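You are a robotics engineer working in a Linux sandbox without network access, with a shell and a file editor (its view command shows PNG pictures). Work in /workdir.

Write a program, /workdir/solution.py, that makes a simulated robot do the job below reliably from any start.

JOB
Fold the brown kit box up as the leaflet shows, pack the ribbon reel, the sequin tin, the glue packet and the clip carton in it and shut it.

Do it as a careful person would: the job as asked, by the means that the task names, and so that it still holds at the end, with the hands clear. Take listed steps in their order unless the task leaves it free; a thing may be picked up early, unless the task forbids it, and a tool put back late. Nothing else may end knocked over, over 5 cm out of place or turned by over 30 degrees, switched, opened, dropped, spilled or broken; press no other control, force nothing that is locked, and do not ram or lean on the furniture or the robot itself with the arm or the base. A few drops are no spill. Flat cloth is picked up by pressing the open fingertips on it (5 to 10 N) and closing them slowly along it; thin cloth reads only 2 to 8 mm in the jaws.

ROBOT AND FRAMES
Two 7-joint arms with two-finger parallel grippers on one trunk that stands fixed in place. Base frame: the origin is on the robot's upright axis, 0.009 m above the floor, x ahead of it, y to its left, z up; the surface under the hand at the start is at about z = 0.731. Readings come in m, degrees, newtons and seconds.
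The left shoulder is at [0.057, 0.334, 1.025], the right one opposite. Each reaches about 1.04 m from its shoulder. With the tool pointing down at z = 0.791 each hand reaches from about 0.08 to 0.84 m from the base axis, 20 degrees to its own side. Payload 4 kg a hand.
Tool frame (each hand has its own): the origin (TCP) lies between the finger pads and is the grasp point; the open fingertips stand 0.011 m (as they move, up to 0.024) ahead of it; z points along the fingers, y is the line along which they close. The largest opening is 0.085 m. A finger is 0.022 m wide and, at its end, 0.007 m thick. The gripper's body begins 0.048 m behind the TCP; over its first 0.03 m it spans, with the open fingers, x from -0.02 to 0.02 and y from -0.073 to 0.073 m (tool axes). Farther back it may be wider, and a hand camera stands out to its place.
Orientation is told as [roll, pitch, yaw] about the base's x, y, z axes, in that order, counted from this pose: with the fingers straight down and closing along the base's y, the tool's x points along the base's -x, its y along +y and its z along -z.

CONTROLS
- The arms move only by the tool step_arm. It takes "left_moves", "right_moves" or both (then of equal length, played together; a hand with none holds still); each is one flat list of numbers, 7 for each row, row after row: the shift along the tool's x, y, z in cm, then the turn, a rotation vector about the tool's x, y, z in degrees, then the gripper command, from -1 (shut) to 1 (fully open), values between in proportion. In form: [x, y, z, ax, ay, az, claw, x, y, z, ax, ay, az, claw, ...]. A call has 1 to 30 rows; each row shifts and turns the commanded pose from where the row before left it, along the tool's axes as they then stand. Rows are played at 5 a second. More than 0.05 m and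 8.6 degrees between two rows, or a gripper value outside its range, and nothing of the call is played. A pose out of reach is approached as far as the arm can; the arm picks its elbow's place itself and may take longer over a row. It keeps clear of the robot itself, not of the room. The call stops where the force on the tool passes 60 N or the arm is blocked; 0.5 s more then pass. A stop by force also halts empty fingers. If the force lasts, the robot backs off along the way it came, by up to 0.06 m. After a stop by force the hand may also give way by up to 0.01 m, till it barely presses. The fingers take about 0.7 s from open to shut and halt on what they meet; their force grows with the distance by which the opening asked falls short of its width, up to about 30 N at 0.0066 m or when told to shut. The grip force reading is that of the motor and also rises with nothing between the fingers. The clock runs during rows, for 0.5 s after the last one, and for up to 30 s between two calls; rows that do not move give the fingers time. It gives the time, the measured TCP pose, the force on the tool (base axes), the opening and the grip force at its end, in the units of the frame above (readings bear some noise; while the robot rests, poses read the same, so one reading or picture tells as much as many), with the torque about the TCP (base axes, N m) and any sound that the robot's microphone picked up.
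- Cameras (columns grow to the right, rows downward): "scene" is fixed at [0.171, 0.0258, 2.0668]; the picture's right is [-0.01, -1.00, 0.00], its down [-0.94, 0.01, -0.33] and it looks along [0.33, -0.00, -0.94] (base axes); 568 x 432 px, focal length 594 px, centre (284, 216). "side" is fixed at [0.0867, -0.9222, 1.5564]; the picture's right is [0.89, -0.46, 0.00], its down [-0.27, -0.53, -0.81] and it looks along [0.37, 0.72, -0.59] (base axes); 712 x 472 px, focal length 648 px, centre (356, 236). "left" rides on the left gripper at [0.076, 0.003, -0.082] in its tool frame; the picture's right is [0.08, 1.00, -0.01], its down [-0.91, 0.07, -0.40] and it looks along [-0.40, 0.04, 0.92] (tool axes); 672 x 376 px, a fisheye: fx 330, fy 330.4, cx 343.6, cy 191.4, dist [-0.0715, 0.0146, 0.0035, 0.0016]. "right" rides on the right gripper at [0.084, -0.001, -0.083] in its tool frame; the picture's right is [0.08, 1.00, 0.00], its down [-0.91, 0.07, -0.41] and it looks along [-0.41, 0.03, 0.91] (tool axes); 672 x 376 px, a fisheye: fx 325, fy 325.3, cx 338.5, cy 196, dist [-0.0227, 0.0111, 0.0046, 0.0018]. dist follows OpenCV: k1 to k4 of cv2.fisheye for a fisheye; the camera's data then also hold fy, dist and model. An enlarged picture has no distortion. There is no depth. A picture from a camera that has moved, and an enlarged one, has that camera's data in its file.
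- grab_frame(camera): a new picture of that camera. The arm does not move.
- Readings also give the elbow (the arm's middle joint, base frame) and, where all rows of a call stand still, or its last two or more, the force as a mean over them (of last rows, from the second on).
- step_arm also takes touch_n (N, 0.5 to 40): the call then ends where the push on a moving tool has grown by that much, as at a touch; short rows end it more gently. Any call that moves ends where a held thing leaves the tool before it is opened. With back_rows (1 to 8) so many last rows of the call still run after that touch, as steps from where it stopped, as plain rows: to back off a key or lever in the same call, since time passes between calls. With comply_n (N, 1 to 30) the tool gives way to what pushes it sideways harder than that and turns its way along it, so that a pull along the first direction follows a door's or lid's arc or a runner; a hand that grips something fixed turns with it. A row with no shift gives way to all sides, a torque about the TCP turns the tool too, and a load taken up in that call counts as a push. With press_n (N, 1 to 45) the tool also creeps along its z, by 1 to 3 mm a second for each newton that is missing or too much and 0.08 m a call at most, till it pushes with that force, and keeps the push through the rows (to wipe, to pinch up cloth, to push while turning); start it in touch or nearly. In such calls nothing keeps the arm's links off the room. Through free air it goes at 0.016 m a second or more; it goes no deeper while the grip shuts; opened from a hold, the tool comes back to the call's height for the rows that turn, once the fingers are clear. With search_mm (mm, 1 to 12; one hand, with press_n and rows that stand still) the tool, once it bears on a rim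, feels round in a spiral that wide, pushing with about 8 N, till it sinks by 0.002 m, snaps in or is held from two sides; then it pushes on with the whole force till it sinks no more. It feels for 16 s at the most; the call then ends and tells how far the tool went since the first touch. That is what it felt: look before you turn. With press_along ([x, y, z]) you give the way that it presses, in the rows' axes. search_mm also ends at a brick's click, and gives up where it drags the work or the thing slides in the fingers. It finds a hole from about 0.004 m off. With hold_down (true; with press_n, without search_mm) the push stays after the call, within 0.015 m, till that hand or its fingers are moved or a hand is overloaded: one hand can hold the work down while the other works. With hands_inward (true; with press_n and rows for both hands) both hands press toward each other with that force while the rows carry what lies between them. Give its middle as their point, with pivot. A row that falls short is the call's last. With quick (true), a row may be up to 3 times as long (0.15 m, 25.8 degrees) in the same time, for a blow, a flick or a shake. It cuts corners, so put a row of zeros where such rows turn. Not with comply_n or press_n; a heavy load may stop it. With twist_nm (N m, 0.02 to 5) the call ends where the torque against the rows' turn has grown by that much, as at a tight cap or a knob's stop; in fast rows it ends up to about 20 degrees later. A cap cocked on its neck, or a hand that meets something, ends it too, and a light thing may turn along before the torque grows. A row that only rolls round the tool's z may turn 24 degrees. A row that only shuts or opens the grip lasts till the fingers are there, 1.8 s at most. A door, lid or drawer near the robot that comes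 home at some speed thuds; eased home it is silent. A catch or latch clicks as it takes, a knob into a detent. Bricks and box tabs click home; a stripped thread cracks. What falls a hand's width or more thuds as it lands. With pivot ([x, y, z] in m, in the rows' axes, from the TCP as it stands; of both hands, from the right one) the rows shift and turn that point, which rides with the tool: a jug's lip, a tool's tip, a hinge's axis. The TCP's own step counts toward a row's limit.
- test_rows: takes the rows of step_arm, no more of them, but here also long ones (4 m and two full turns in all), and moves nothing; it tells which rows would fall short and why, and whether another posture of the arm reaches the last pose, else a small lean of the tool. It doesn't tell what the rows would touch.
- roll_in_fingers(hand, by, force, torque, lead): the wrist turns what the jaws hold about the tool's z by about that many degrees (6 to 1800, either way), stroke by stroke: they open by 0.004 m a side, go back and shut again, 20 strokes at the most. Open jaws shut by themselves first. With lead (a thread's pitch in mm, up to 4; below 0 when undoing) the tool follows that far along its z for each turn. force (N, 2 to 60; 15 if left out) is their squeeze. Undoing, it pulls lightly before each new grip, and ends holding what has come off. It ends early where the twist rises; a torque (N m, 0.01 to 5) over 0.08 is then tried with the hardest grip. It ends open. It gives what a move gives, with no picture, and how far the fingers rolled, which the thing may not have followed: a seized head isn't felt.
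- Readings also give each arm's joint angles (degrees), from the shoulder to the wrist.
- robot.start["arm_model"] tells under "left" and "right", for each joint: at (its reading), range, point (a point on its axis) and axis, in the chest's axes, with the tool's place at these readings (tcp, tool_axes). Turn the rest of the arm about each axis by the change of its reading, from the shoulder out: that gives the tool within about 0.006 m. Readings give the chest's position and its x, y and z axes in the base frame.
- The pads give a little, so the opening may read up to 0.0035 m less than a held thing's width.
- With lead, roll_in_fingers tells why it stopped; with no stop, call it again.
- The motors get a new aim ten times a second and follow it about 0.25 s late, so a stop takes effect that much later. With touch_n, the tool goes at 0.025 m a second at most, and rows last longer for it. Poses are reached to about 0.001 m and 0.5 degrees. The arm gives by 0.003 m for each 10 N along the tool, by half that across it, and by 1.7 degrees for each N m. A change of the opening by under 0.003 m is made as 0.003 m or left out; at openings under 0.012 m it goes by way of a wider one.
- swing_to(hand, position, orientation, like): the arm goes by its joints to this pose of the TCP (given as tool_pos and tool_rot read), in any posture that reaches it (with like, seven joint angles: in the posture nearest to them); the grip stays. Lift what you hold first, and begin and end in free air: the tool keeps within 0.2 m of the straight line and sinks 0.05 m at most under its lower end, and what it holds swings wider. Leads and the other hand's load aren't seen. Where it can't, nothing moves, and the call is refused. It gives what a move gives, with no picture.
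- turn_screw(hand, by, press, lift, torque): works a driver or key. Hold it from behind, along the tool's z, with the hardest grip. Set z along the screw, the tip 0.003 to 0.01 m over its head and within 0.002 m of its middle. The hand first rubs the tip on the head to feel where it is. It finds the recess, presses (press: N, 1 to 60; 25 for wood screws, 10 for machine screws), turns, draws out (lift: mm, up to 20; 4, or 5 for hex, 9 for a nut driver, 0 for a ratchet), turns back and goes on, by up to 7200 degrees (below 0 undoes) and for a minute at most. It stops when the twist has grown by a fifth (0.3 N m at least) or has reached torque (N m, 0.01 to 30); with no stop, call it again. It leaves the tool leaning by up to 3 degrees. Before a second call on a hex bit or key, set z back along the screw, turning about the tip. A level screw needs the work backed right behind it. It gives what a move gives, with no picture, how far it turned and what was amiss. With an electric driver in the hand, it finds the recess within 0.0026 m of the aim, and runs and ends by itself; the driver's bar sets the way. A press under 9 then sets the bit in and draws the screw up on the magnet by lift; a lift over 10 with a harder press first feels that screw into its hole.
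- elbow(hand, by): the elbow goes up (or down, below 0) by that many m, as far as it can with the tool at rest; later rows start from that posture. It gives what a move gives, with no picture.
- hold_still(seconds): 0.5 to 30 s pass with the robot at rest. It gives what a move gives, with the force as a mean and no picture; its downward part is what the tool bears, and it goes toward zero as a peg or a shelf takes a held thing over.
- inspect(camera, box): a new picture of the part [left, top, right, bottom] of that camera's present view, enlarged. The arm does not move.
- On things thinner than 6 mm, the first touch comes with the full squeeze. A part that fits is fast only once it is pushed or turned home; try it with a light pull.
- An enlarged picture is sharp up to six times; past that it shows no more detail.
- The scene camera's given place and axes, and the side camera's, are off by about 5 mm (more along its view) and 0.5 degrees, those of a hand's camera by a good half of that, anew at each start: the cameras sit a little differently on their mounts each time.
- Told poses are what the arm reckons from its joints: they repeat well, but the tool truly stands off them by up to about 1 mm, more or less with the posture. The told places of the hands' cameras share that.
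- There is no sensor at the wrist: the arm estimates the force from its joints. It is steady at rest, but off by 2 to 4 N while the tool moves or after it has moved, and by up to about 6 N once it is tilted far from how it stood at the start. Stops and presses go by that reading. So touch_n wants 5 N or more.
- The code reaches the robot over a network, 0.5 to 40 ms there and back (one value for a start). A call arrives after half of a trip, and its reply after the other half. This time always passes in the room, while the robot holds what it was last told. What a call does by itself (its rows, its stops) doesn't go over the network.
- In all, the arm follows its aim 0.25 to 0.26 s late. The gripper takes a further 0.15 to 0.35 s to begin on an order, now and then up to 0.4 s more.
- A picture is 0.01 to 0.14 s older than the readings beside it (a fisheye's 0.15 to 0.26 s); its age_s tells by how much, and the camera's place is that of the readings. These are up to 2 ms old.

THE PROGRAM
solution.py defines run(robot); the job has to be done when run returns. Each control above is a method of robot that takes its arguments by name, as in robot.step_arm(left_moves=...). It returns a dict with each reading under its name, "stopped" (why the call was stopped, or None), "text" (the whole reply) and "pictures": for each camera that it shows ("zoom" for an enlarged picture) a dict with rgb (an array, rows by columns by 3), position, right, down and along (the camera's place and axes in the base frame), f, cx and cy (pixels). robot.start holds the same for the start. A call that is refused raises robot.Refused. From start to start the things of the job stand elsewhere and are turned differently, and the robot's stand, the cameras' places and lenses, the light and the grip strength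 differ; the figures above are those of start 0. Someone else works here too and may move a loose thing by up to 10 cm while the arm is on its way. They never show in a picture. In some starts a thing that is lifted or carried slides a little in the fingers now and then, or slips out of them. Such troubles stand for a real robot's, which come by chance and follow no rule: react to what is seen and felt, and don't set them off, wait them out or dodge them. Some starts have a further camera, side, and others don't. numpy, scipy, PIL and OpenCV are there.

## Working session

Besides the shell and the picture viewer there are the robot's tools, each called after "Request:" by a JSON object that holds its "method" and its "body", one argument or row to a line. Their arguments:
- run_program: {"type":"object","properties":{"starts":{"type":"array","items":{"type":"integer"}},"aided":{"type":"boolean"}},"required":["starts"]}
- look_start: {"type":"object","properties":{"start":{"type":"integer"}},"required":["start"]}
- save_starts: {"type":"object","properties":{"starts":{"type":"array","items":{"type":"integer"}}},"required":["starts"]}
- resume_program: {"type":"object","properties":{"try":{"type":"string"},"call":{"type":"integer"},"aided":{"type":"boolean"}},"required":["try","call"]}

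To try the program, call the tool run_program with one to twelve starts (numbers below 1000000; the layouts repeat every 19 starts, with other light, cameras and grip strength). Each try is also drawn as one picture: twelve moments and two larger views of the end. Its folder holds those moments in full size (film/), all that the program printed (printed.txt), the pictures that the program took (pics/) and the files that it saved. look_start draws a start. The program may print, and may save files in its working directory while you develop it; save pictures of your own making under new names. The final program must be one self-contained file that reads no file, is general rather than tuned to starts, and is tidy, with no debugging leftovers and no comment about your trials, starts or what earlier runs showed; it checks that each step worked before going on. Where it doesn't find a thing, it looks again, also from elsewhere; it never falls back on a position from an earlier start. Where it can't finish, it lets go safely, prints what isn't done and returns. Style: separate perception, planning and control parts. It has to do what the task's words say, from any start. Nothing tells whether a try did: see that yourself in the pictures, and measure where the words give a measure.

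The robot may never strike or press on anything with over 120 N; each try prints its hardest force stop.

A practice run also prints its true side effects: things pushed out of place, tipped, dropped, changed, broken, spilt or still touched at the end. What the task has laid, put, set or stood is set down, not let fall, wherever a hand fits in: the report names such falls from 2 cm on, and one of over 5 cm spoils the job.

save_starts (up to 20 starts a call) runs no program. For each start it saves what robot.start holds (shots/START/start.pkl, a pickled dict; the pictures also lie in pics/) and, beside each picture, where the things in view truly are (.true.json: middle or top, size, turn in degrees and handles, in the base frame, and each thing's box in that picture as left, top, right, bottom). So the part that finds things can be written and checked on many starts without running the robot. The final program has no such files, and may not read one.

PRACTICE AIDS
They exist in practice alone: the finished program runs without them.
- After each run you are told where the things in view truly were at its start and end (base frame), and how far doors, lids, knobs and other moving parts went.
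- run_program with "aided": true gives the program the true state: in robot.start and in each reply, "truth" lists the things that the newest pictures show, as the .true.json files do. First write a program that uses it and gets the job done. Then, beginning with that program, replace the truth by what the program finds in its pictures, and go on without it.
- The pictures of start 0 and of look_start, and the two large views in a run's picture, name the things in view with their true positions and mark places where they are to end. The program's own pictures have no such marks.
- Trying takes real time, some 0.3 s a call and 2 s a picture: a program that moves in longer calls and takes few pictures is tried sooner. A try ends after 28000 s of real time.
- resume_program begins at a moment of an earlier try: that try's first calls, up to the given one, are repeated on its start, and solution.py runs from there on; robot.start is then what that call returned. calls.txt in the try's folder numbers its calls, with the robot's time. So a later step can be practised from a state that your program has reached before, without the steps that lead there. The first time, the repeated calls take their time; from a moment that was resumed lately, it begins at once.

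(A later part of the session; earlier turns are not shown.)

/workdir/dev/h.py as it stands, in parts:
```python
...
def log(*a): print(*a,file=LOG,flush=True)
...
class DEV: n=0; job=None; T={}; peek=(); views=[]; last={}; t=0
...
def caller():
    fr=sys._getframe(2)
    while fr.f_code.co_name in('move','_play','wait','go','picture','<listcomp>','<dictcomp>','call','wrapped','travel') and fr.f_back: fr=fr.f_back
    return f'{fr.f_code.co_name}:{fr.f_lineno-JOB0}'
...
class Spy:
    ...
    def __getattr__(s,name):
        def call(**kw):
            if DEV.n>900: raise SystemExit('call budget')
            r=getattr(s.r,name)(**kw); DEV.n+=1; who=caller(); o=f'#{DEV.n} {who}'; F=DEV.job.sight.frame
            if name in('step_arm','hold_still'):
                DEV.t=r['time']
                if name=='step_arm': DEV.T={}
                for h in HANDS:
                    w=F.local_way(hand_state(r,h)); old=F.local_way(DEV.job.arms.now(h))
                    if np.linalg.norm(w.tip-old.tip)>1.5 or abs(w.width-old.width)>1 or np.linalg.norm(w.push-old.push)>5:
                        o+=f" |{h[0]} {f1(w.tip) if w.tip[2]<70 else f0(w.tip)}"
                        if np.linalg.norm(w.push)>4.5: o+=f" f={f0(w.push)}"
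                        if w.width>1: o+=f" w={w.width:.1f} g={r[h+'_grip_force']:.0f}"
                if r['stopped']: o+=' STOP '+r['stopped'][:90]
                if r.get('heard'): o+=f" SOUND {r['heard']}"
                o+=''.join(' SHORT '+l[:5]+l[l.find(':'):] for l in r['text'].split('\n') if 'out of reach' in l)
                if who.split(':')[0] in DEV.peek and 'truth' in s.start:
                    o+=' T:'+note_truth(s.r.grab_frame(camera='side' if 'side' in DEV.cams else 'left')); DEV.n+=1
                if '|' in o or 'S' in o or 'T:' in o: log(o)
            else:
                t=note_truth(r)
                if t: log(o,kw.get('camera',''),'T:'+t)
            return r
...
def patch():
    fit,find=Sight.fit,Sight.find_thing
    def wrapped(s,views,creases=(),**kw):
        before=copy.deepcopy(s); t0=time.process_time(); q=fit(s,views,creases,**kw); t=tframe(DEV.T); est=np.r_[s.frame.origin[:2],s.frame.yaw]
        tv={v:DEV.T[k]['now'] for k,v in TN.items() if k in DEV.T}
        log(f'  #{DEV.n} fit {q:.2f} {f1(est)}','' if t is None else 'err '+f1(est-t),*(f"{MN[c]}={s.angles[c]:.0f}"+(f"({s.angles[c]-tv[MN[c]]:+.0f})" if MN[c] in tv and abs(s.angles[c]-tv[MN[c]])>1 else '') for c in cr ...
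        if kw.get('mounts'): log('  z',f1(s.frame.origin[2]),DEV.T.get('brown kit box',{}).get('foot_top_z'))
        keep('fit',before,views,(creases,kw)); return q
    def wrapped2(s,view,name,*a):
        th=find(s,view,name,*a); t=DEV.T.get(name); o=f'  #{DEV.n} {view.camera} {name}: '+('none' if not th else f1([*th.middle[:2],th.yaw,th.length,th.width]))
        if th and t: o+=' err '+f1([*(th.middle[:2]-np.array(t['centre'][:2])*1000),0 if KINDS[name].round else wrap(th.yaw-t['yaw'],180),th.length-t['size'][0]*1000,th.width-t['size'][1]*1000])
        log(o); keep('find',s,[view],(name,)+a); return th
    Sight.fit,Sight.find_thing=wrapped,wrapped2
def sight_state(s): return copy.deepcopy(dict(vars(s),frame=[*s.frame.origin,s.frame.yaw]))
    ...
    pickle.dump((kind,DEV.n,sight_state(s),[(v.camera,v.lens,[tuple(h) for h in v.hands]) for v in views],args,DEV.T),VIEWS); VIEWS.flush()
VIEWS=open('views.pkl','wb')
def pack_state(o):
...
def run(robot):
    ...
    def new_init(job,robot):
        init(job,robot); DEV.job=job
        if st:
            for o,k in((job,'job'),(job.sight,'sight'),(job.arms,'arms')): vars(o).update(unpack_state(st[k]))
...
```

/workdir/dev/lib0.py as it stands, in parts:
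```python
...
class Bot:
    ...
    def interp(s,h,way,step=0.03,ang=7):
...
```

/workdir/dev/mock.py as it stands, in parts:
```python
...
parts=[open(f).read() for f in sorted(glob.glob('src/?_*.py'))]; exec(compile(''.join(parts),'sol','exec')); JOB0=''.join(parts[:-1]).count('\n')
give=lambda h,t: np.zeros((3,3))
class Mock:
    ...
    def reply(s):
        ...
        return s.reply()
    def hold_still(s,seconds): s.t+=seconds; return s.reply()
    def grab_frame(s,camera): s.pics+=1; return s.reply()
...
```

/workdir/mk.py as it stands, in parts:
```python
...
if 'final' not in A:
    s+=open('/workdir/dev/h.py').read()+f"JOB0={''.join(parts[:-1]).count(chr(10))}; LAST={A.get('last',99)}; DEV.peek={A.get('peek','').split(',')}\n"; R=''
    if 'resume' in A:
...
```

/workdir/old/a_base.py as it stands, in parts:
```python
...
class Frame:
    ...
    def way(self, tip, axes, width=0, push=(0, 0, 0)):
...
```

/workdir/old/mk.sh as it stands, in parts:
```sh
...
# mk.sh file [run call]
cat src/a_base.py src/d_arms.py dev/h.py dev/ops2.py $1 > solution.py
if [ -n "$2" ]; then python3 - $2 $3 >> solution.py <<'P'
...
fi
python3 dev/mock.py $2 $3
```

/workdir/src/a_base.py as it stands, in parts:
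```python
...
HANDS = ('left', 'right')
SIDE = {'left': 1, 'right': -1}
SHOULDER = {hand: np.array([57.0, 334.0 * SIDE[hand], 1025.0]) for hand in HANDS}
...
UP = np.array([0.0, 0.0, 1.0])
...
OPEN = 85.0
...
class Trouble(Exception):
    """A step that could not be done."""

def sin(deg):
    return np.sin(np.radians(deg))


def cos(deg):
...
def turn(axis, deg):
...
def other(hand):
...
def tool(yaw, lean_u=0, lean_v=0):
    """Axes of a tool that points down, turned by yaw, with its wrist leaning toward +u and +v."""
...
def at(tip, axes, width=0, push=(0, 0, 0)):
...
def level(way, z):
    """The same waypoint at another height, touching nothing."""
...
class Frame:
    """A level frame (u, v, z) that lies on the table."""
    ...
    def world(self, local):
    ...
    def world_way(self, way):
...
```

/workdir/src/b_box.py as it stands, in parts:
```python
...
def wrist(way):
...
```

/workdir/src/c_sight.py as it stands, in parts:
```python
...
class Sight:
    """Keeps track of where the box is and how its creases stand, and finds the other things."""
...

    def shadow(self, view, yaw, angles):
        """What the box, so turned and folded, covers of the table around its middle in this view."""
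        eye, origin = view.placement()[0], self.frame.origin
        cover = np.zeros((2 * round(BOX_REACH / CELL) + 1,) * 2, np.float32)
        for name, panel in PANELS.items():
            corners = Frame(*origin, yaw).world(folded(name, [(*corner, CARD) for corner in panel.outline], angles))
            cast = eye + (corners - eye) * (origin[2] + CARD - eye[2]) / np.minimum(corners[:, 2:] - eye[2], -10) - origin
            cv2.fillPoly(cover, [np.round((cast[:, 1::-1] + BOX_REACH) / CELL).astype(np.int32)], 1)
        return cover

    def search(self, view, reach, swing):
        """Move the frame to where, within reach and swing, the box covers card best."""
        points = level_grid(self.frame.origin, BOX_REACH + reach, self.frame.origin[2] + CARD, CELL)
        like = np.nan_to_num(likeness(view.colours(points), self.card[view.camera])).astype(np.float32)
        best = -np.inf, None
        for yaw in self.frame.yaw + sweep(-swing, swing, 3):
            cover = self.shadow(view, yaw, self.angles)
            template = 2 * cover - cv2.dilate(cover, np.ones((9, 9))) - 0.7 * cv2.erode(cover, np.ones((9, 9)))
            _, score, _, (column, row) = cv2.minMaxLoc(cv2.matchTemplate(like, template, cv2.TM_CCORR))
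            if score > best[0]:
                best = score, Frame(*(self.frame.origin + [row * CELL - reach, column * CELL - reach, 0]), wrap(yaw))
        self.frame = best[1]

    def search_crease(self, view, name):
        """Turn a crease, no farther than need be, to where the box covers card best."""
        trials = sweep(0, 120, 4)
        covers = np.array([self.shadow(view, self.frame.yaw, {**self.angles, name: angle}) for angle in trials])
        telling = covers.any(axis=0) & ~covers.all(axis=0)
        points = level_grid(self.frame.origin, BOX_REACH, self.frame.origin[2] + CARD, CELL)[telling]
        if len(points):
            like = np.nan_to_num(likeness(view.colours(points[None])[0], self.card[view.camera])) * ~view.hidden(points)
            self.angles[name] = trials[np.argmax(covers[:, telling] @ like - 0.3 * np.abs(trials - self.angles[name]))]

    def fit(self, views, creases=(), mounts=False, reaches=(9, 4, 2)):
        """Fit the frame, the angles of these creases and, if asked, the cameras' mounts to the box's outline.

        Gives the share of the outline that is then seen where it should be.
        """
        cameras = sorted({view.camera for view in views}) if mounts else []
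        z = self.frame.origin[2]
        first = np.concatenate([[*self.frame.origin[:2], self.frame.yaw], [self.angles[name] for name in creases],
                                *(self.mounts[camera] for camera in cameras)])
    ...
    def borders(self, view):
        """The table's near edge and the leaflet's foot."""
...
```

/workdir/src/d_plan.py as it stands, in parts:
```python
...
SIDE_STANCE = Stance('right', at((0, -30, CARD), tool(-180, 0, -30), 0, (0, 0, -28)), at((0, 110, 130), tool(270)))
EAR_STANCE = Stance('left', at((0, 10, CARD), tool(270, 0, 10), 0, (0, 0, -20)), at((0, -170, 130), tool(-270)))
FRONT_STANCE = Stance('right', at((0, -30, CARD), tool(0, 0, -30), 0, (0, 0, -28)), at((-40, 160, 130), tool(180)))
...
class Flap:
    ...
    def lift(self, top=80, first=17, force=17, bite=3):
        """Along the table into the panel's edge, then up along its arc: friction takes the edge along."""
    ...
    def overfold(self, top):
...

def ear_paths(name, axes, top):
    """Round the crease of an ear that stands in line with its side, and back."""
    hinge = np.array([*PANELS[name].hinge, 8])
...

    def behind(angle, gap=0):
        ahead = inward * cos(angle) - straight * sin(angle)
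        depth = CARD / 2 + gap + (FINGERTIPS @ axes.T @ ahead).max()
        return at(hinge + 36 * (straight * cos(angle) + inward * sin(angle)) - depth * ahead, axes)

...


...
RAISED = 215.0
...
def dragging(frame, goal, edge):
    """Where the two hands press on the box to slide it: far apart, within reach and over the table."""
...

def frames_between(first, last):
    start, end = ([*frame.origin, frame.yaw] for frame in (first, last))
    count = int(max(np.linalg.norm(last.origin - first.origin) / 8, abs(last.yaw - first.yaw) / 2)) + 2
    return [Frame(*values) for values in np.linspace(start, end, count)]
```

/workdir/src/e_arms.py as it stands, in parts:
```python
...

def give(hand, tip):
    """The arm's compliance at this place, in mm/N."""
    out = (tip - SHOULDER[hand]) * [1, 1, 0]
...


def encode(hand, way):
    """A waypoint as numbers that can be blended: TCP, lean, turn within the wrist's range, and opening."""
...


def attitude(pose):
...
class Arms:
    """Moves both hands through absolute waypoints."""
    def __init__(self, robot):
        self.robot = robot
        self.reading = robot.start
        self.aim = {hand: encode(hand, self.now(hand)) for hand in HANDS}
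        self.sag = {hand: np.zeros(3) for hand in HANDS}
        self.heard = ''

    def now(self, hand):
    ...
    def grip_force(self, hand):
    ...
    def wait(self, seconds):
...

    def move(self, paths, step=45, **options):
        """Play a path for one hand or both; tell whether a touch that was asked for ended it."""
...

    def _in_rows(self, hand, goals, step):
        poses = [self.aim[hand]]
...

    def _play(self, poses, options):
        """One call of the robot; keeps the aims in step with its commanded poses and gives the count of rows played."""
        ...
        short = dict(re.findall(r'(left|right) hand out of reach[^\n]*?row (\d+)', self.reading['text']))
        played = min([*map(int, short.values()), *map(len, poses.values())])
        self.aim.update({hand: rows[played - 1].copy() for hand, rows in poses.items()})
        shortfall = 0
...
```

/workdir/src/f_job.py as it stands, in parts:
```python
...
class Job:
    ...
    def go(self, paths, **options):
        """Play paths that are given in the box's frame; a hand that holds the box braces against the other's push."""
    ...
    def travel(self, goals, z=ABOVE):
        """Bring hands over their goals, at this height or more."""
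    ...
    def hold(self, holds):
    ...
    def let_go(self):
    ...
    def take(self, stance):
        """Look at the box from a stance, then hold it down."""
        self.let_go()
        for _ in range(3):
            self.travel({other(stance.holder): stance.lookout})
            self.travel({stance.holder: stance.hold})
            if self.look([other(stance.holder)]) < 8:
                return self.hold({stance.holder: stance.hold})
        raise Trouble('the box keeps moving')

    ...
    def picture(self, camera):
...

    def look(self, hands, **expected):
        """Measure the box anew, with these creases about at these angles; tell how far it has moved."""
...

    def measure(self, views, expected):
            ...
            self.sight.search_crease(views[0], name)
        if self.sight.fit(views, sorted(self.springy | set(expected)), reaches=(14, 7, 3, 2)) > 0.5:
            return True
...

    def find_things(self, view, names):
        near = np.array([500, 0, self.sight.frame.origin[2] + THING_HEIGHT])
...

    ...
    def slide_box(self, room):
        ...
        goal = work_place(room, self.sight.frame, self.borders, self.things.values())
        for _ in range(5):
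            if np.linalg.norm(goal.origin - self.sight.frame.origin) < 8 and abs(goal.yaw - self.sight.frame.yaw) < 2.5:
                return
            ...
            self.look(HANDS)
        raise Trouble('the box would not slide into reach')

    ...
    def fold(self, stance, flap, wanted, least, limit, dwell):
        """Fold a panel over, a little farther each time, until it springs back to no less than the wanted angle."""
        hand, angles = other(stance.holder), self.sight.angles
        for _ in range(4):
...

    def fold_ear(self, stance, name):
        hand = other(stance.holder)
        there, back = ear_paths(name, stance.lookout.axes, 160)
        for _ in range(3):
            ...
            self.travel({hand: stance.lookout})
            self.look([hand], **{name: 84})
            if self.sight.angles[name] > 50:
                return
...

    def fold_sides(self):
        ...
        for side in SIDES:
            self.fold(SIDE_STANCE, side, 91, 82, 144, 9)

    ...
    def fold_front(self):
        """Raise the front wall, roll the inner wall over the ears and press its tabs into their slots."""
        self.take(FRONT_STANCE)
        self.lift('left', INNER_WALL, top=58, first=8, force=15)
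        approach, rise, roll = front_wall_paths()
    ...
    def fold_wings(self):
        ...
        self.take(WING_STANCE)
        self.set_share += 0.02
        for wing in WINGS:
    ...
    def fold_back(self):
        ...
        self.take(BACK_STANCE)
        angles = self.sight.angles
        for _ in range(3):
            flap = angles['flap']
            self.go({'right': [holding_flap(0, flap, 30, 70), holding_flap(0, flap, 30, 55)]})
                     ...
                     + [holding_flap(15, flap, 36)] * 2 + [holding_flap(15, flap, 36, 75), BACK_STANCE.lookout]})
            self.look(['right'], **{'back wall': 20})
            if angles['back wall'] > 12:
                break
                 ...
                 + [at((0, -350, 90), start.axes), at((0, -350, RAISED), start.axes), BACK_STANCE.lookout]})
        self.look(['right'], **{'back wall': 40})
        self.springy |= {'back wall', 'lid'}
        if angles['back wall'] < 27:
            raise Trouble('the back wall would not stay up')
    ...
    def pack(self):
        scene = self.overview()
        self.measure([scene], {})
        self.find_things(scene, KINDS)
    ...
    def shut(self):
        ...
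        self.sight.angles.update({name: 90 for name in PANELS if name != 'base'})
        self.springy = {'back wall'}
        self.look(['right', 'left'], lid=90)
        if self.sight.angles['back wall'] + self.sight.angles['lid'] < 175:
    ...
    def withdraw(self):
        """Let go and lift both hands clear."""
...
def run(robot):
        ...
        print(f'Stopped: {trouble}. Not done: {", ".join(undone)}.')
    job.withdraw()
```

```bash
cd /workdir && python3 - <<'P'
s=open('src/e_arms.py').read()
a=s.index('def give('); b=s.index('def encode(')
s=s[:a]+'''JOINT_STIFFNESS = np.array([860, 680, 1820, 3760, 410, 450, 450])


def compliance(model, joint_angles):
    """How far the tool of an arm in this posture gives way to a force, in mm/N."""
    points, axes = np.array([*model['point'], model['tcp']]), np.array(model['axis'])
    for joint, change in enumerate(np.subtract(joint_angles, model['at'])):
        swing = turn(axes[joint], change).T
        points[joint + 1:] = points[joint] + (points[joint + 1:] - points[joint]) @ swing
        axes[joint + 1:] = axes[joint + 1:] @ swing
    levers = np.cross(axes, points[-1] - points[:-1])
    return 1000 * (levers.T / JOINT_STIFFNESS) @ levers + 0.17 * np.eye(3)


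'''+s[b:]
a=s.index('    def move('); b=s.index('    def _in_rows(')
s=s[:a]+'''    def spread(self, hand):
        """Swing an elbow that has drifted inward out to its own side."""
        line = wrist(self.now(hand)) - SHOULDER[hand]
        elbow = 1000 * np.array(self.reading[hand + '_elbow']) - SHOULDER[hand]
        elbow -= line * (elbow @ line) / (line @ line)
        if SIDE[hand] * np.cross(UP, line) @ elbow < sin(35) * np.linalg.norm(line) * np.linalg.norm(elbow):
            self.reading = self.robot.elbow(hand=hand, by=float(cos(50) * np.linalg.norm(elbow) - elbow[2]) / 1000)

    def move(self, paths, step=45, carrying=False, **options):
        """Play a path for one hand or both; tell whether a touch that was asked for ended it."""
        poses = {}
        for hand, ways in paths.items():
            give = compliance(self.model[hand], self.reading[hand + '_joint angles'])
            poses[hand] = [encode(hand, way._replace(tip=way.tip + give @ way.push - self.sag[hand])) for way in ways]
        for _ in range(12):
            poses = {hand: self._in_rows(hand, goals, step) for hand, goals in poses.items() if goals}
            if not poses:
                return False
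            count = min(30, max(map(len, poses.values())))
            played = self._play({hand: (rows + rows[-1:] * count)[:count] for hand, rows in poses.items()}, options)
            stopped = self.reading['stopped']
            if stopped and 'left the tool' in stopped:
                if carrying:
                    raise Slip(stopped)
            elif stopped and 'touch_n' in options:
                return True
            elif stopped:
                raise Trouble(stopped)
            poses = {hand: rows[played:] for hand, rows in poses.items()}
        raise Trouble('a path could not be followed')

'''+s[b:]
s=s.replace("        played = min([*map(int, short.values()), *map(len, poses.values())])\n","        ends = [*short.values(), *re.findall(r'in row (\\d+)', self.reading['stopped'] or ''), *map(len, poses.values())]\n        played = max(min(map(int, ends)), 1)\n")
s=s.replace("        self.reading = robot.start\n","        self.reading = robot.start\n        self.model = robot.start['arm_model']\n")
open('src/e_arms.py','w').write(s)
s=open('src/a_base.py').read()
s=s.replace('''def sin(deg):''','''class Slip(Trouble):
    """A carried thing has left the fingers."""


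def sin(deg):''')
open('src/a_base.py','w').write(s)

s=open('src/c_sight.py').read()
a=s.index('    def search_crease('); b=s.index('    def fit(self')
s=s[:a]+'''    def choose(self, views, creases, guesses):
        """Fit the box from each guess at its creases and keep the best fit, if it is good enough."""
        frame, angles = self.frame, dict(self.angles)
        fits = [(0.55, frame, angles)]
        for guess in guesses:
            self.frame = frame
            self.angles.update({**angles, **guess})
            fits.append((self.fit(views, creases), self.frame, dict(self.angles)))
        _, self.frame, best = max(fits, key=lambda fit: fit[0])
        self.angles.update(best)
        return best is not angles

'''+s[b:]
s=s.replace("reaches=(9, 4, 2)","reaches=(14, 7, 3, 2)").replace("def shadow(self, view, yaw, angles):","def shadow(self, view, yaw):").replace("so turned and folded,","so turned,").replace("for corner in panel.outline], angles))","for corner in panel.outline], self.angles))").replace("self.shadow(view, yaw, self.angles)","self.shadow(view, yaw)")
open('src/c_sight.py','w').write(s)

s=open('src/d_plan.py').read()
s=s.replace("def ear_paths(name, axes, top):","def ear_paths(name, top=160):").replace('''        ahead = inward * cos(angle)''','''        axes = tool(270, inward[0] * np.interp(angle, [50, 120], [0, 20]))
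        ahead = inward * cos(angle)''').replace("hinge + 36 *","hinge + 40 *").replace('''"""Round the crease of an ear that stands in line with its side, and back."""''','''"""Round the crease of an ear that stands in line with its side, and back; pushing low keeps the side upright."""''')
s=s.replace("at((0, 10, CARD), tool(270, 0, 10), 0, (0, 0, -20)), at((0, -170","at((0, 10, CARD), tool(270, 0, 25), 0, (0, 0, -26)), at((0, -170")
s=s.replace('''def frames_between(first, last):
    start, end = ([*frame.origin, frame.yaw] for frame in (first, last))
    count = int(max(np.linalg.norm(last.origin - first.origin) / 8, abs(last.yaw - first.yaw) / 2)) + 2
    return [Frame(*values) for values in np.linspace(start, end, count)]''','''def drag_path(hold, first, last):
    """A hold's path in the base frame while the box slides from one place to another."""
    start, end = ([*frame.origin, frame.yaw] for frame in (first, last))
    count = int(max(np.linalg.norm(last.origin - first.origin) / 8, abs(last.yaw - first.yaw) / 2)) + 2
    shift = last.world(hold.tip) - first.world(hold.tip)
    push = hold.push + 5 * shift / max(np.linalg.norm(shift), 10)
    return [Frame(*values).world_way(hold)._replace(push=push) for values in np.linspace(start, end, count)]''')
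open('src/d_plan.py','w').write(s)

s=open('src/f_job.py').read()
a=s.index('    def look(self'); b=s.index('    def find_things(')
s=s[:a]+'''    def look(self, hands, guesses=({},)):
        """Measure the box anew, with these guesses at creases that have changed; tell how far it has moved."""
        before = self.sight.frame
        self.arms.wait(0.5)
        views = [self.picture(hand) for hand in hands]
        if not self.sight.choose(views, sorted(self.springy), guesses):
            self.sight.search(views[0], 120, 24)
            if not self.sight.choose(views, sorted(self.springy), guesses):
                raise Trouble('the box is not seen as it should be')
        corners = [(0, 150, 0), (0, -250, 0)]
        return np.linalg.norm(self.sight.frame.world(corners) - before.world(corners), axis=1).max()

    def crease(self, hand, name, *guesses):
        """Look how a crease stands."""
        self.look([hand], [{name: guess} for guess in guesses])
        return self.sight.angles[name]

'''+s[b:]
a=s.index('        for _ in range(5):\n            if np.linalg.norm(goal'); b=s.index("        raise Trouble('the box would not slide")
s=s[:a]+'''        for attempt in range(6):
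            holds = dragging(self.sight.frame, goal, self.borders[0])
            self.travel(holds, 120)
            if self.look(HANDS) > 20:
                continue
            frame = self.sight.frame
            if max(np.linalg.norm(goal.origin - frame.origin), 3 * abs(goal.yaw - frame.yaw)) < 5 + 2 * attempt:
                return
            self.hold(holds)
            self.arms.move({hand: drag_path(hold, frame, goal) for hand, hold in holds.items()})
            self.sight.frame, self.holds = goal, {hand: goal.world_way(hold) for hand, hold in holds.items()}
            self.let_go()
'''+s[b:]
a=s.index("        hand, angles = other(stance.holder), self.sight.angles"); b=s.index("    def fold_ear(")
s=s[:a]+'''        hand, rest = other(stance.holder), 0
        self.springy.add(flap.name)
        for _ in range(4):
            top = min(wanted / self.set_share, limit)
            there, back = flap.overfold(top)
            if rest < 0.4 * top:
                self.lift(hand, flap)
            else:
                self.travel({hand: there[0]})
            self.go({hand: there})
            self.arms.wait(dwell)
            self.go({hand: back})
            self.travel({hand: stance.lookout})
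            rest = self.crease(hand, flap.name, top * self.set_share, 0)
            if rest > 0.4 * top:
                self.set_share = rest / top
            if rest > (least if top == limit else wanted - 3):
                return
        if rest < least - 6:
            raise Trouble(f'the {flap.name} would not stay up')

'''+s[b:]
s=s.replace("ear_paths(name, stance.lookout.axes, 160)","ear_paths(name)").replace('''            self.look([hand], **{name: 84})
            if self.sight.angles[name] > 50:''','''            if self.crease(hand, name, 84, 0):''')
s=s.replace("side, 91, 82, 144, 9)","side, 98, 84, 154, 9)").replace("self.set_share += 0.02","self.set_share = 0.61")
s=s.replace('''            self.look(['right'], **{'back wall': 20})
            if angles['back wall'] > 12:''','''            if self.crease('right', 'back wall', 20, 28, 12, 0) > 12:''').replace('''        self.look(['right'], **{'back wall': 40})
        self.springy |= {'back wall', 'lid'}
        if angles['back wall'] < 27:''','''        if self.crease('right', 'back wall', 40, 48, 32, 20) < 27:''').replace('''        angles = self.sight.angles
        for _ in range(3):
            flap = angles['flap']''','''        self.springy.add('back wall')
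        for _ in range(3):
            flap = self.sight.angles['flap']''').replace("self.measure([scene], {})","self.sight.choose([scene], ['back wall'], [{}])")
s=s.replace("self.springy = {'back wall'}\n        self.look(['right', 'left'], lid=90)","self.springy = {'back wall', 'lid'}\n        self.look(HANDS, [{'lid': lid} for lid in (90, 80, 70, 60)])")
s=s.replace("        self.take(FRONT_STANCE)\n","        self.let_go()\n        self.travel({'left': FRONT_STANCE.lookout})\n        self.arms.spread('left')\n        self.take(FRONT_STANCE)\n")
s=s.replace('''        self.let_go()
        self.go({hand: [level(self.here(hand), max(RAISED, self.here(hand).tip[2]))] for hand in HANDS}, step=20)''','''        self.let_go()
        for hand in HANDS:
            here = self.here(hand)
            if self.arms.grip_force(hand) > 3 and self.arms.now(hand).width > 1.5:
                here = here._replace(width=min(self.arms.now(hand).width + 8, OPEN))
            self.go({hand: [level(here, here.tip[2])] * 4 + [level(here, max(150, here.tip[2]))]}, step=20)''')
s=s.replace("    job.withdraw()\n","    try:\n        job.withdraw()\n    except (Trouble, robot.Refused) as trouble:\n        print(f'The hands could not be lifted all the way: {trouble}.')\n")
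open('src/f_job.py','w').write(s)

s=open('dev/h.py').read()
s=s.replace("r['stopped'][:90]","r['stopped'][8:66]").replace("'wrapped','travel')","'wrapped','travel','play')")
s=s.replace("    Sight.fit,Sight.find_thing=wrapped,wrapped2","""    pl=Arms._play
    def play(a,*k):
        n=pl(a,*k); pickle.dump((DEV.n,{h:(p[:3]/1000,attitude(p).as_matrix()) for h,p in a.aim.items()},{k:v for k,v in a.reading.items() if k not in('pictures','truth')}),HIST); HIST.flush(); return n
    Sight.fit,Sight.find_thing,Arms._play=wrapped,wrapped2,play""").replace("VIEWS=open('views.pkl','wb')","VIEWS=open('views.pkl','wb'); HIST=open('moves.pkl','wb')")
s=s.replace("        init(job,robot); DEV.job=job","        robot.start.setdefault('arm_model',None); init(job,robot); DEV.job=job")
open('dev/h.py','w').write(s)
s=open('dev/mock.py').read()
s=s.replace("give=lambda h,t","compliance=lambda h,t").replace("    def hold_still(","    def elbow(s,**k): return s.reply()\n    def hold_still(")
open('dev/mock.py','w').write(s)
P
timeout 100 python3 dev/mock.py 0 5 13 | grep -v "5\.. link2 link2"; python3 mk.py last=5 peek=fold_front
```

```text
start 0
  fold_ear:176 fold_ears:194 -20.1 base cam 13 reach 505..656
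  fold_ear:177 fold_ears:194 -20.9 base cam 1 reach 505..605
  fold_ear:176 fold_ears:194 -20.0 base cam 13 reach 482..655
  fold_ear:177 fold_ears:194 -20.8 base cam 1 reach 505..655
The box is folded, packed and shut.
  calls 267 time 454 pictures 41
start 5
  fold_ear:176 fold_ears:194 -20.1 base cam 13 reach 505..641
  fold_ear:177 fold_ears:194 -20.9 base cam 1 reach 505..591
  fold_ear:176 fold_ears:194 -20.0 base cam 13 reach 473..644
  fold_ear:177 fold_ears:194 -20.8 base cam 1 reach 505..644
The box is folded, packed and shut.
  calls 275 time 462 pictures 43
start 13
  fold_ear:176 fold_ears:194 -20.1 base cam 13 reach 347..467
  fold_ear:177 fold_ears:194 -20.9 base cam 1 reach 349..467
  fold_ear:174 fold_ears:194 reach 280..467
  fold_ear:176 fold_ears:194 -20.0 base cam 13 reach 298..467
  fold_ear:177 fold_ears:194 -20.8 base cam 1 reach 344..467
The box is folded, packed and shut.
  calls 276 time 470 pictures 43
```

```bash
cd /workdir && sed -i 's/axes = tool(270, inward\[0\]/axes = tool(270 * straight[1], inward[0]/' src/d_plan.py && timeout 100 python3 dev/mock.py 0 13 | grep -v "5\.. link2 link2"; python3 mk.py last=5 peek=fold_front; cat > dev/s.sh <<'E'
#!/bin/bash
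# s.sh RUN [regex] [from-regex]: compact log view
for d in /workdir/runs/$1*; do echo "-- $(basename $d)"; awk "/${3:-.}/{f=1} f" $d/log.txt | grep -E "${2:-==|T:|FAILED|STOP|SOUND|SHORT}" | cut -c1-${W:-150}; done
E
chmod +x dev/s.sh
```

```text
start 0
The box is folded, packed and shut.
  calls 267 time 440 pictures 41
start 13
  fold_ear:174 fold_ears:194 reach 280..467
The box is folded, packed and shut.
  calls 276 time 455 pictures 43
```

Request:
{"method": "run_program", "body": {
  "starts": [2,5,13],
  "aided": true
}}

```text
start 2: the program ran to its end; ended at 240 s after 173 calls; force stops 0; side effects: none; picture: runs/048_start2/film.png
truly, at the start (base frame, m): brown kit box middle [0.464, 0.129, 0.75], turned 139.0 degrees; ribbon reel middle [0.392, 0.374, 0.757], turned -100.0 degrees; brown kit box inside top [0.463, 0.127, 0.751], turned 139.0 degrees; sequin tin middle [0.503, 0.413, 0.758], turned -72.0 degrees; glue packet middle [0.439, -0.256, 0.758], turned -85.0 degrees; clip carton middle [0.59, -0.278, 0.757], turned -80.0 degrees; brown kit box left back ear middle [0.472, -0.024, 0.75], turned to 0.0 degrees (shut 90.0, open 0.0); brown kit box left lid wing middle [0.393, -0.1, 0.75], turned to 0.0 degrees (shut 90.0, open 0.0); brown kit box left side middle [0.544, 0.06, 0.75], turned to -0.0 degrees (shut 90.0, open 0.0); brown kit box right front ear middle [0.457, 0.283, 0.75], turned to -0.0 degrees (shut 90.0, open 0.0); brown kit box inner wall middle [0.572, 0.254, 0.75], turned to 0.0 degrees (shut 90.0, open 0.0); brown kit box back wall middle [0.392, 0.045, 0.75], turned to -0.0 degrees (shut 90.0, open 0.0); brown kit box lid middle [0.323, -0.035, 0.75], turned to -0.0 degrees (shut 90.0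, open 0.0); brown kit box wall top middle [0.554, 0.233, 0.75], turned to -0.0 degrees (shut 90.0, open 0.0); brown kit box front wall middle [0.536, 0.213, 0.75], turned to -0.0 degrees (shut 90.0, open 0.0); brown kit box lid flap middle [0.257, -0.112, 0.75], turned to -0.0 degrees (shut 90.0, open 0.0)
truly, at the end (base frame, m): brown kit box middle [0.474, 0.132, 0.75], turned 171.0 degrees; ribbon reel middle [0.392, 0.374, 0.757], turned -100.0 degrees; brown kit box inside top [0.474, 0.13, 0.751], turned 171.0 degrees; sequin tin middle [0.503, 0.413, 0.758], turned -72.0 degrees; glue packet middle [0.439, -0.256, 0.758], turned -85.0 degrees; clip carton middle [0.59, -0.278, 0.757], turned -80.0 degrees; brown kit box inner wall middle [0.491, 0.24, 0.812], turned to 68.9 degrees (shut 90.0, open 0.0); brown kit box left front ear middle [0.542, 0.209, 0.776], turned to 82.6 degrees (shut 90.0, open 0.0); brown kit box right back ear middle [0.403, 0.054, 0.776], turned to 80.2 degrees (shut 90.0, open 0.0); brown kit box wall top middle [0.493, 0.249, 0.789], turned to 1.2 degrees (shut 90.0, open 0.0); brown kit box left side middle [0.557, 0.118, 0.774], turned to 84.3 degrees (shut 90.0, open 0.0); brown kit box right side middle [0.391, 0.145, 0.774], turned to 84.3 degrees (shut 90.0, open 0.0); brown kit box front wall middle [0.49, 0.232, 0.768], turned to 50.5 degrees (shut 90.0, open 0.0); brown kit box left back ear middle [0.517, 0.035, 0.776], turned to 78.0 degrees (shut 90.0, open 0.0); brown kit box right front ear middle [0.433, 0.226, 0.776], turned to 82.6 degrees (shut 90.0, open 0.0); brown kit box back wall middle [0.456, 0.022, 0.75], turned to -0.0 degrees (shut 90.0, open 0.0)
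truly, parts that move: brown kit box left back ear turns from 90 (shut) to 0 (open) degrees: 0 at the start, -16.7 to 153.4 on the way, 78 at the end; brown kit box left lid wing turns from 90 (shut) to 0 (open) degrees: 0 at the start, 0 to 0.1 on the way, 0.1 at the end; brown kit box left side turns from 90 (shut) to 0 (open) degrees: -0 at the start, -0 to 142.1 on the way, 84.3 at the end; brown kit box right front ear turns from 90 (shut) to 0 (open) degrees: -0 at the start, -20.8 to 155.7 on the way, 82.6 at the end; brown kit box inner wall turns from 90 (shut) to 0 (open) degrees: 0 at the start, 0 to 118.2 on the way, 68.9 at the end; brown kit box back wall turns from 90 (shut) to 0 (open) degrees: -0 at the start, -0 to 0.2 on the way, -0 at the end; brown kit box lid turns from 90 (shut) to 0 (open) degrees: -0 at the start, -0.2 to -0 on the way, -0.2 at the end; brown kit box wall top turns from 90 (shut) to 0 (open) degrees: -0 at the start, -0.3 to 14.7 on the way, 1.2 at the end
Stopped: a path could not be followed. Not done: fold the front wall, fold the wings and the flap, fold the back wall.

start 5: the program ran to its end; ended at 181 s after 106 calls; force stops 0; side effects: none; picture: runs/048_start5/film.png
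truly, at the start (base frame, m): brown kit box middle [0.566, 0.078, 0.733], turned 157.0 degrees; ribbon reel middle [0.589, 0.318, 0.74], turned -81.0 degrees; brown kit box inside top [0.565, 0.077, 0.734], turned 157.0 degrees; sequin tin middle [0.649, 0.34, 0.742], turned -97.0 degrees; glue packet middle [0.446, -0.397, 0.74], turned -134.0 degrees; clip carton middle [0.59, -0.331, 0.74], turned -83.0 degrees; brown kit box right front ear middle [0.513, 0.223, 0.733], turned to -0.0 degrees (shut 90.0, open 0.0); brown kit box right side middle [0.469, 0.12, 0.733], turned to 0.0 degrees (shut 90.0, open 0.0); brown kit box left lid wing middle [0.568, -0.161, 0.733], turned to 0.0 degrees (shut 90.0, open 0.0); brown kit box front wall middle [0.609, 0.18, 0.733], turned to -0.0 degrees (shut 90.0, open 0.0); brown kit box lid middle [0.481, -0.121, 0.733], turned to 0.0 degrees (shut 90.0, open 0.0); brown kit box wall top middle [0.62, 0.205, 0.733], turned to -0.0 degrees (shut 90.0, open 0.0); brown kit box inner wall middle [0.631, 0.23, 0.733], turned to 0.0 degrees (shut 90.0, open 0.0); brown kit box lid flap middle [0.442, -0.214, 0.733], turned to 0.0 degrees (shut 90.0, open 0.0); brown kit box back wall middle [0.523, -0.024, 0.733], turned to -0.0 degrees (shut 90.0, open 0.0); brown kit box left back ear middle [0.62, -0.065, 0.733], turned to 0.0 degrees (shut 90.0, open 0.0)
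truly, at the end (base frame, m): brown kit box middle [0.575, 0.019, 0.733], turned 164.0 degrees; ribbon reel middle [0.589, 0.318, 0.74], turned -81.0 degrees; brown kit box inside top [0.575, 0.018, 0.734], turned 164.0 degrees; sequin tin middle [0.649, 0.34, 0.742], turned -97.0 degrees; glue packet middle [0.446, -0.397, 0.74], turned -134.0 degrees; clip carton middle [0.59, -0.331, 0.74], turned -83.0 degrees; brown kit box right front ear middle [0.533, 0.148, 0.757], turned to 13.1 degrees (shut 90.0, open 0.0); brown kit box right side middle [0.496, 0.042, 0.757], turned to 87.6 degrees (shut 90.0, open 0.0); brown kit box left side middle [0.658, -0.005, 0.756], turned to 78.3 degrees (shut 90.0, open 0.0); brown kit box right back ear middle [0.46, -0.062, 0.756], turned to -12.9 degrees (shut 90.0, open 0.0); brown kit box left front ear middle [0.656, 0.088, 0.762], turned to 79.1 degrees (shut 90.0, open 0.0); brown kit box wall top middle [0.613, 0.152, 0.733], turned to 0.9 degrees (shut 90.0, open 0.0); brown kit box front wall middle [0.606, 0.126, 0.733], turned to 0.3 degrees (shut 90.0, open 0.0); brown kit box back wall middle [0.545, -0.087, 0.733], turned to -0.0 degrees (shut 90.0, open 0.0); brown kit box inner wall middle [0.621, 0.178, 0.734], turned to 0.7 degrees (shut 90.0, open 0.0); brown kit box left back ear middle [0.628, -0.111, 0.756], turned to -0.2 degrees (shut 90.0, open 0.0)
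truly, parts that move: brown kit box right front ear turns from 90 (shut) to 0 (open) degrees: -0 at the start, -27.9 to 19.2 on the way, 13.1 at the end; brown kit box right side turns from 90 (shut) to 0 (open) degrees: 0 at the start, 0 to 146.6 on the way, 87.6 at the end; brown kit box left lid wing turns from 90 (shut) to 0 (open) degrees: 0 at the start, 0 to 0.1 on the way, 0.1 at the end; brown kit box front wall turns from 90 (shut) to 0 (open) degrees: -0 at the start, -0 to 0.3 on the way, 0.3 at the end; brown kit box lid turns from 90 (shut) to 0 (open) degrees: 0 at the start, -0.2 to 0 on the way, -0 at the end; brown kit box wall top turns from 90 (shut) to 0 (open) degrees: -0 at the start, -0 to 0.9 on the way, 0.9 at the end; brown kit box inner wall turns from 90 (shut) to 0 (open) degrees: 0 at the start, 0 to 0.7 on the way, 0.7 at the end; brown kit box lid flap turns from 90 (shut) to 0 (open) degrees: 0 at the start, 0 to 0 on the way, 0 at the end
Stopped: stopped in row 15 (left hand): the arm was blocked (hand on something outside); the commanded pose is now the measured one. Not done: fold the ears, fold the front wall, fold the wings and the flap, fold the back wall.

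start 13: the program ran to its end; ended at 104 s after 71 calls; force stops 1, the hardest at 60 N; side effects: none; picture: runs/048_start13/film.png
truly, at the start (base frame, m): brown kit box middle [0.373, -0.049, 0.748], turned 175.0 degrees; ribbon reel middle [0.38, 0.196, 0.756], turned -91.0 degrees; brown kit box inside top [0.373, -0.05, 0.749], turned 175.0 degrees; sequin tin middle [0.483, 0.193, 0.756], turned -134.0 degrees; glue packet middle [0.317, -0.467, 0.756], turned -84.0 degrees; clip carton middle [0.434, -0.461, 0.755], turned -71.0 degrees; brown kit box front wall middle [0.382, 0.062, 0.748], turned to -0.0 degrees (shut 90.0, open 0.0); brown kit box wall top middle [0.384, 0.089, 0.748], turned to -0.0 degrees (shut 90.0, open 0.0); brown kit box inner wall middle [0.386, 0.116, 0.748], turned to 0.0 degrees (shut 90.0, open 0.0); brown kit box right front ear middle [0.277, 0.072, 0.748], turned to -0.0 degrees (shut 90.0, open 0.0); brown kit box left front ear middle [0.487, 0.055, 0.748], turned to -0.0 degrees (shut 90.0, open 0.0); brown kit box right side middle [0.267, -0.04, 0.748], turned to 0.0 degrees (shut 90.0, open 0.0); brown kit box left side middle [0.478, -0.057, 0.748], turned to 0.0 degrees (shut 90.0, open 0.0); brown kit box left lid wing middle [0.45, -0.275, 0.748], turned to 0.0 degrees (shut 90.0, open 0.0); brown kit box lid flap middle [0.347, -0.365, 0.748], turned to 0.0 degrees (shut 90.0, open 0.0); brown kit box back wall middle [0.364, -0.159, 0.748], turned to -0.0 degrees (shut 90.0, open 0.0)
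truly, at the end (base frame, m): brown kit box middle [0.373, -0.066, 0.748], turned 173.0 degrees; ribbon reel middle [0.38, 0.196, 0.756], turned -91.0 degrees; brown kit box inside top [0.373, -0.067, 0.749], turned 173.0 degrees; sequin tin middle [0.483, 0.193, 0.756], turned -134.0 degrees; glue packet middle [0.317, -0.467, 0.756], turned -84.0 degrees; clip carton middle [0.434, -0.461, 0.755], turned -71.0 degrees; brown kit box left side middle [0.461, -0.077, 0.771], turned to 73.2 degrees (shut 90.0, open 0.0); brown kit box left back ear middle [0.448, -0.186, 0.771], turned to -0.6 degrees (shut 90.0, open 0.0); brown kit box left front ear middle [0.475, 0.035, 0.771], turned to -0.5 degrees (shut 90.0, open 0.0); brown kit box back wall middle [0.36, -0.176, 0.748], turned to -0.0 degrees (shut 90.0, open 0.0); brown kit box right side middle [0.29, -0.056, 0.772], turned to 84.6 degrees (shut 90.0, open 0.0); brown kit box right back ear middle [0.273, -0.164, 0.771], turned to -7.6 degrees (shut 90.0, open 0.0); brown kit box front wall middle [0.387, 0.044, 0.748], turned to 0.0 degrees (shut 90.0, open 0.0); brown kit box wall top middle [0.39, 0.071, 0.748], turned to -0.0 degrees (shut 90.0, open 0.0); brown kit box right front ear middle [0.3, 0.056, 0.771], turned to -7.6 degrees (shut 90.0, open 0.0); box leaflet middle [0.685, -0.171, 0.879], turned -107.0 degrees
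truly, parts that move: brown kit box front wall turns from 90 (shut) to 0 (open) degrees: -0 at the start, -0 to 0.1 on the way, 0 at the end; brown kit box wall top turns from 90 (shut) to 0 (open) degrees: -0 at the start, -0 to -0 on the way, -0 at the end; brown kit box inner wall turns from 90 (shut) to 0 (open) degrees: 0 at the start, 0 to 0 on the way, -0 at the end; brown kit box right front ear turns from 90 (shut) to 0 (open) degrees: -0 at the start, -19.8 to -0 on the way, -7.6 at the end; brown kit box left front ear turns from 90 (shut) to 0 (open) degrees: -0 at the start, -0.5 to -0 on the way, -0.5 at the end; brown kit box right side turns from 90 (shut) to 0 (open) degrees: 0 at the start, 0 to 143.1 on the way, 84.6 at the end; brown kit box left side turns from 90 (shut) to 0 (open) degrees: 0 at the start, 0 to 132.9 on the way, 73.2 at the end; brown kit box left lid wing turns from 90 (shut) to 0 (open) degrees: 0 at the start, 0 to 0.1 on the way, 0.1 at the end
Stopped: stopped in row 13 (right hand): the force on the tool passed its limit at 60 N (the readings are from after the stop); the commanded pose is now the measured one. Not done: fold the sides, fold the ears, fold the front wall, fold the wings and the flap, fold the back wall.
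```

```bash
cd /workdir; dev/s.sh 048_start13 . "take:49" | tail -28 | cut -c1-130; dev/s.sh 048_start5 "fold:|T:|hold:|fold_ear|fit" "take:49" | cut -c1-120; dev/s.sh 048_start2 . "fold_front" | cut -c1-200 | head -40 | tail -26
```

```text
-- 048_start13
#47 take:49 |r -1,-31,79
  #49 fit 1.00 408.5,-65.8,-12.4 err -0.1,0.8,0.0
#50 hold:35 |r -0.8,-31.0,11.7
#51 hold:36 |r -0.8,-30.5,3.1 f=-0,-2,-29
#52 lift:140 |l -141,21,80
#53 lift:141 |l -140.9,20.4,3.0
#54 lift:144 |l -132.5,20.0,0.2 f=22,1,-11 |r -0.8,-30.7,3.2 f=-11,-2,-32
#55 lift:144 |l -96.0,20.9,45.6 f=10,1,-16 |r -0.3,-31.0,3.0 f=-5,-1,-31
#56 lift:144 |l -148.5,20.3,53.6
#57 fold:157 |l -61.8,19.4,20.5 f=16,-1,-8
#58 fold:158 |l -58.9,19.4,19.7 f=12,-1,-5
#59 fold:159 |l -125.9,20.0,22.4
#60 fold:160 |l 0,110,130
#62 look:70 left T: S-=85 FE-=-8 BE-=-8
  #62 fit 0.88 410.9,-66.8,-13.6 err -0.5,1.0,0.0 S-=86(+1)
  #62 fit 0.85 411.0,-66.8,-13.5 err -0.5,0.9,0.0 S-=-41(-126)
#63 lift:140 |l 141,21,80
#64 lift:141 |l 141.3,20.1,4.2
#65 lift:144 |l 132.4,21.2,0.3 f=-16,-1,-7 |r -1.6,-32.1,3.2 f=7,-1,-28
#66 lift:144 |l 97.2,20.8,45.2 f=-7,0,-16 |r -2.7,-33.1,3.2 f=2,-0,-28
#67 lift:144 |l 148.1,20.3,53.7
#68 fold:157 |l 62.1,20.4,25.3 |r -2.8,-33.3,4.4 f=0,-0,-6 STOP in row 13 (right hand): the force on the tool passed its l
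FAILED Trouble('stopped in row 13 (right hand): the force on the tool passed its limit at 60 N (the readings are from after the st
#69 let_go:41 |r -2,-30,79
#70 withdraw:357 |l 61,20,149
#71 withdraw:357 |r -2,-29,149
== end t=104
-- 048_start5
  #57 fit 1.00 548.0,51.3,-2.7 err -0.0,-0.1,0.2
#58 hold:35 |r -0.1,-29.7,11.9
#59 hold:36 |r -0.3,-29.6,3.6 f=2,-2,-29
#65 fold:157 |l -63.2,19.7,19.9 f=15,0,-8
#66 fold:158 |l -60.2,20.0,18.5 f=11,1,-5
#67 fold:159 |l -125.7,20.4,22.3
#68 fold:160 |l 0,110,130
#70 look:70 left T: S-=85 FE-=-9 BE-=-9
  #70 fit 0.87 551.2,51.3,-3.8 err -0.5,-0.1,0.2 S-=87(+2)
  #70 fit 0.88 551.2,51.3,-3.8 err -0.5,-0.1,0.2 S-=-993(-1078)
#76 fold:157 |l -62.2,20.1,18.4 f=16,-0,-9
#77 fold:158 |l -60.6,20.1,17.7 f=14,0,-7
#78 fold:159 |l -125.8,20.5,21.6
#79 fold:160 |l 1,108,130
#81 look:70 left T: S-=88 FE-=-13 BE-=-13
  #81 fit 0.86 552.5,51.1,-4.3 err -0.3,0.2,0.1 S-=89(+2)
  #81 fit 0.83 552.5,51.1,-4.3 err -0.3,0.2,0.1 S-=-1123(-1211)
#87 fold:157 |l 61.1,20.9,22.6 f=-12,0,-3
#88 fold:158 |l 59.6,20.9,21.4 f=-10,-0,-3
#89 fold:159 |l 125.4,20.3,21.4
#90 fold:160 |l 0,109,131
#92 look:70 left T: S+=84
  #92 fit 0.85 549.8,50.4,-3.4 err -0.2,-0.3,0.0 S+=85(+1) S-=89(+2)
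  #92 fit 0.76 550.5,50.4,-3.2 err 0.5,-0.3,0.2 S+=-38(-122) S-=88
#94 fold_ear:173 |l 125,121,80
#95 fold_ear:174 |l 124.3,121.8,8.5
#96 fold_ear:176 |l 54.9,49.6,7.5
#97 fold_ear:177 |l 54.0,115.8,8.5
#98 fold_ear:178 |l 1,110,130
#100 look:70 left T: S+=78 FE+=79
  #100 fit 0.87 550.4,50.6,-3.1 err 0.6,-0.0,0.3 S+=80(+2) S-=88
  #100 fit 0.70 549.9,50.6,-3.2 err 0.2,-0.1,0.2 S+=80(+2) S-=88(+1)
#101 fold_ear:173 |l -124,123,80
#102 fold_ear:174 |l -123.3,122.9,9.0
#103 fold_ear:176 |l -40.8,117.1,16.0 |r 6.5,-41.0,5.5 f=2,-0,-5 STOP in row 15 (left hand): the arm was blocked (hand o
#134 lift:140 |l 2,198,80
#135 lift:141 |l 0.6,197.6,3.9
#136 lift:144 |l 0.8,191.6,0.4 f=0,-14,-7 |r -0.9,-29.8,3.8 f=-1,5,-28
#137 lift:144 |l 0.7,166.9,41.7 f=-1,-10,-9
#138 lift:144 |l -0.2,206.5,55.7 |r -0.9,-29.9,3.8 f=-0,-1,-26
#139 fold_front:204 |l 45.3,205.9,5.0 T: C=22
#141 fold_front:206 |l 44,71,80 T: A=89 B=7 C=36 FE+=90 FE-=90
#143 fold_front:207 |l 44.1,52.2,56.4 f=2,-1,-9 T: A=91 B=12 C=82 FE+=95 FE-=94
#145 let_go:41 |l 44.1,52.4,54.5 f=2,-1,-6 |r -1,-31,80
#146 fold_front:209 |l 44.2,56.0,46.5 f=6,4,-18 T: A=89 C=102 S-=81 FE+=90 FE-=90
#148 fold_front:210 |l 44.3,56.8,44.1 f=6,3,-15 |r -21,-45,91 w=49.9 g=0 SHORT right: row 3 (row 3: the arm would meet the other arm; short by 0.014 m
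#150 fold_front:210 SHORT right: row 1 (row 1: the arm would meet the other arm; short by 0.01 m and 6.0 degrees) T: C=108
#152 fold_front:210 SHORT right: row 1 (row 1: the arm would meet the other arm; short by 0.01 m and 6.0 degrees) T: C=110
#154 fold_front:210 SHORT right: row 1 (row 1: the arm would meet the other arm; short by 0.01 m and 6.0 degrees) T: C=112 S+=83 S-=83
#156 fold_front:210 SHORT right: row 1 (row 1: the arm would meet the other arm; short by 0.01 m and 6.0 degrees) T: C=113
#158 fold_front:210 SHORT right: row 1 (row 1: the arm would meet the other arm; short by 0.01 m and 6.0 degrees) T: C=114
#160 fold_front:210 SHORT right: row 1 (row 1: the arm would meet the other arm; short by 0.01 m and 6.0 degrees) T:
#162 fold_front:210 SHORT right: row 1 (row 1: the arm would meet the other arm; short by 0.01 m and 6.0 degrees) T: C=116
#164 fold_front:210 SHORT right: row 1 (row 1: the arm would meet the other arm; short by 0.01 m and 6.0 degrees) T: S+=84 S-=84
#166 fold_front:210 SHORT right: row 1 (row 1: the arm would meet the other arm; short by 0.01 m and 6.0 degrees) T: C=117
#168 fold_front:210 SHORT right: row 1 (row 1: the arm would meet the other arm; short by 0.01 m and 6.0 degrees) T:
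#170 fold_front:210 SHORT right: row 1 (row 1: the arm would meet the other arm; short by 0.01 m and 6.0 degrees) T: C=118
FAILED Trouble('a path could not be followed') 
#172 withdraw:357 |l 45,58,151
#173 withdraw:357 |r -21,-45,151 w=49.9 g=0
== end t=240
```

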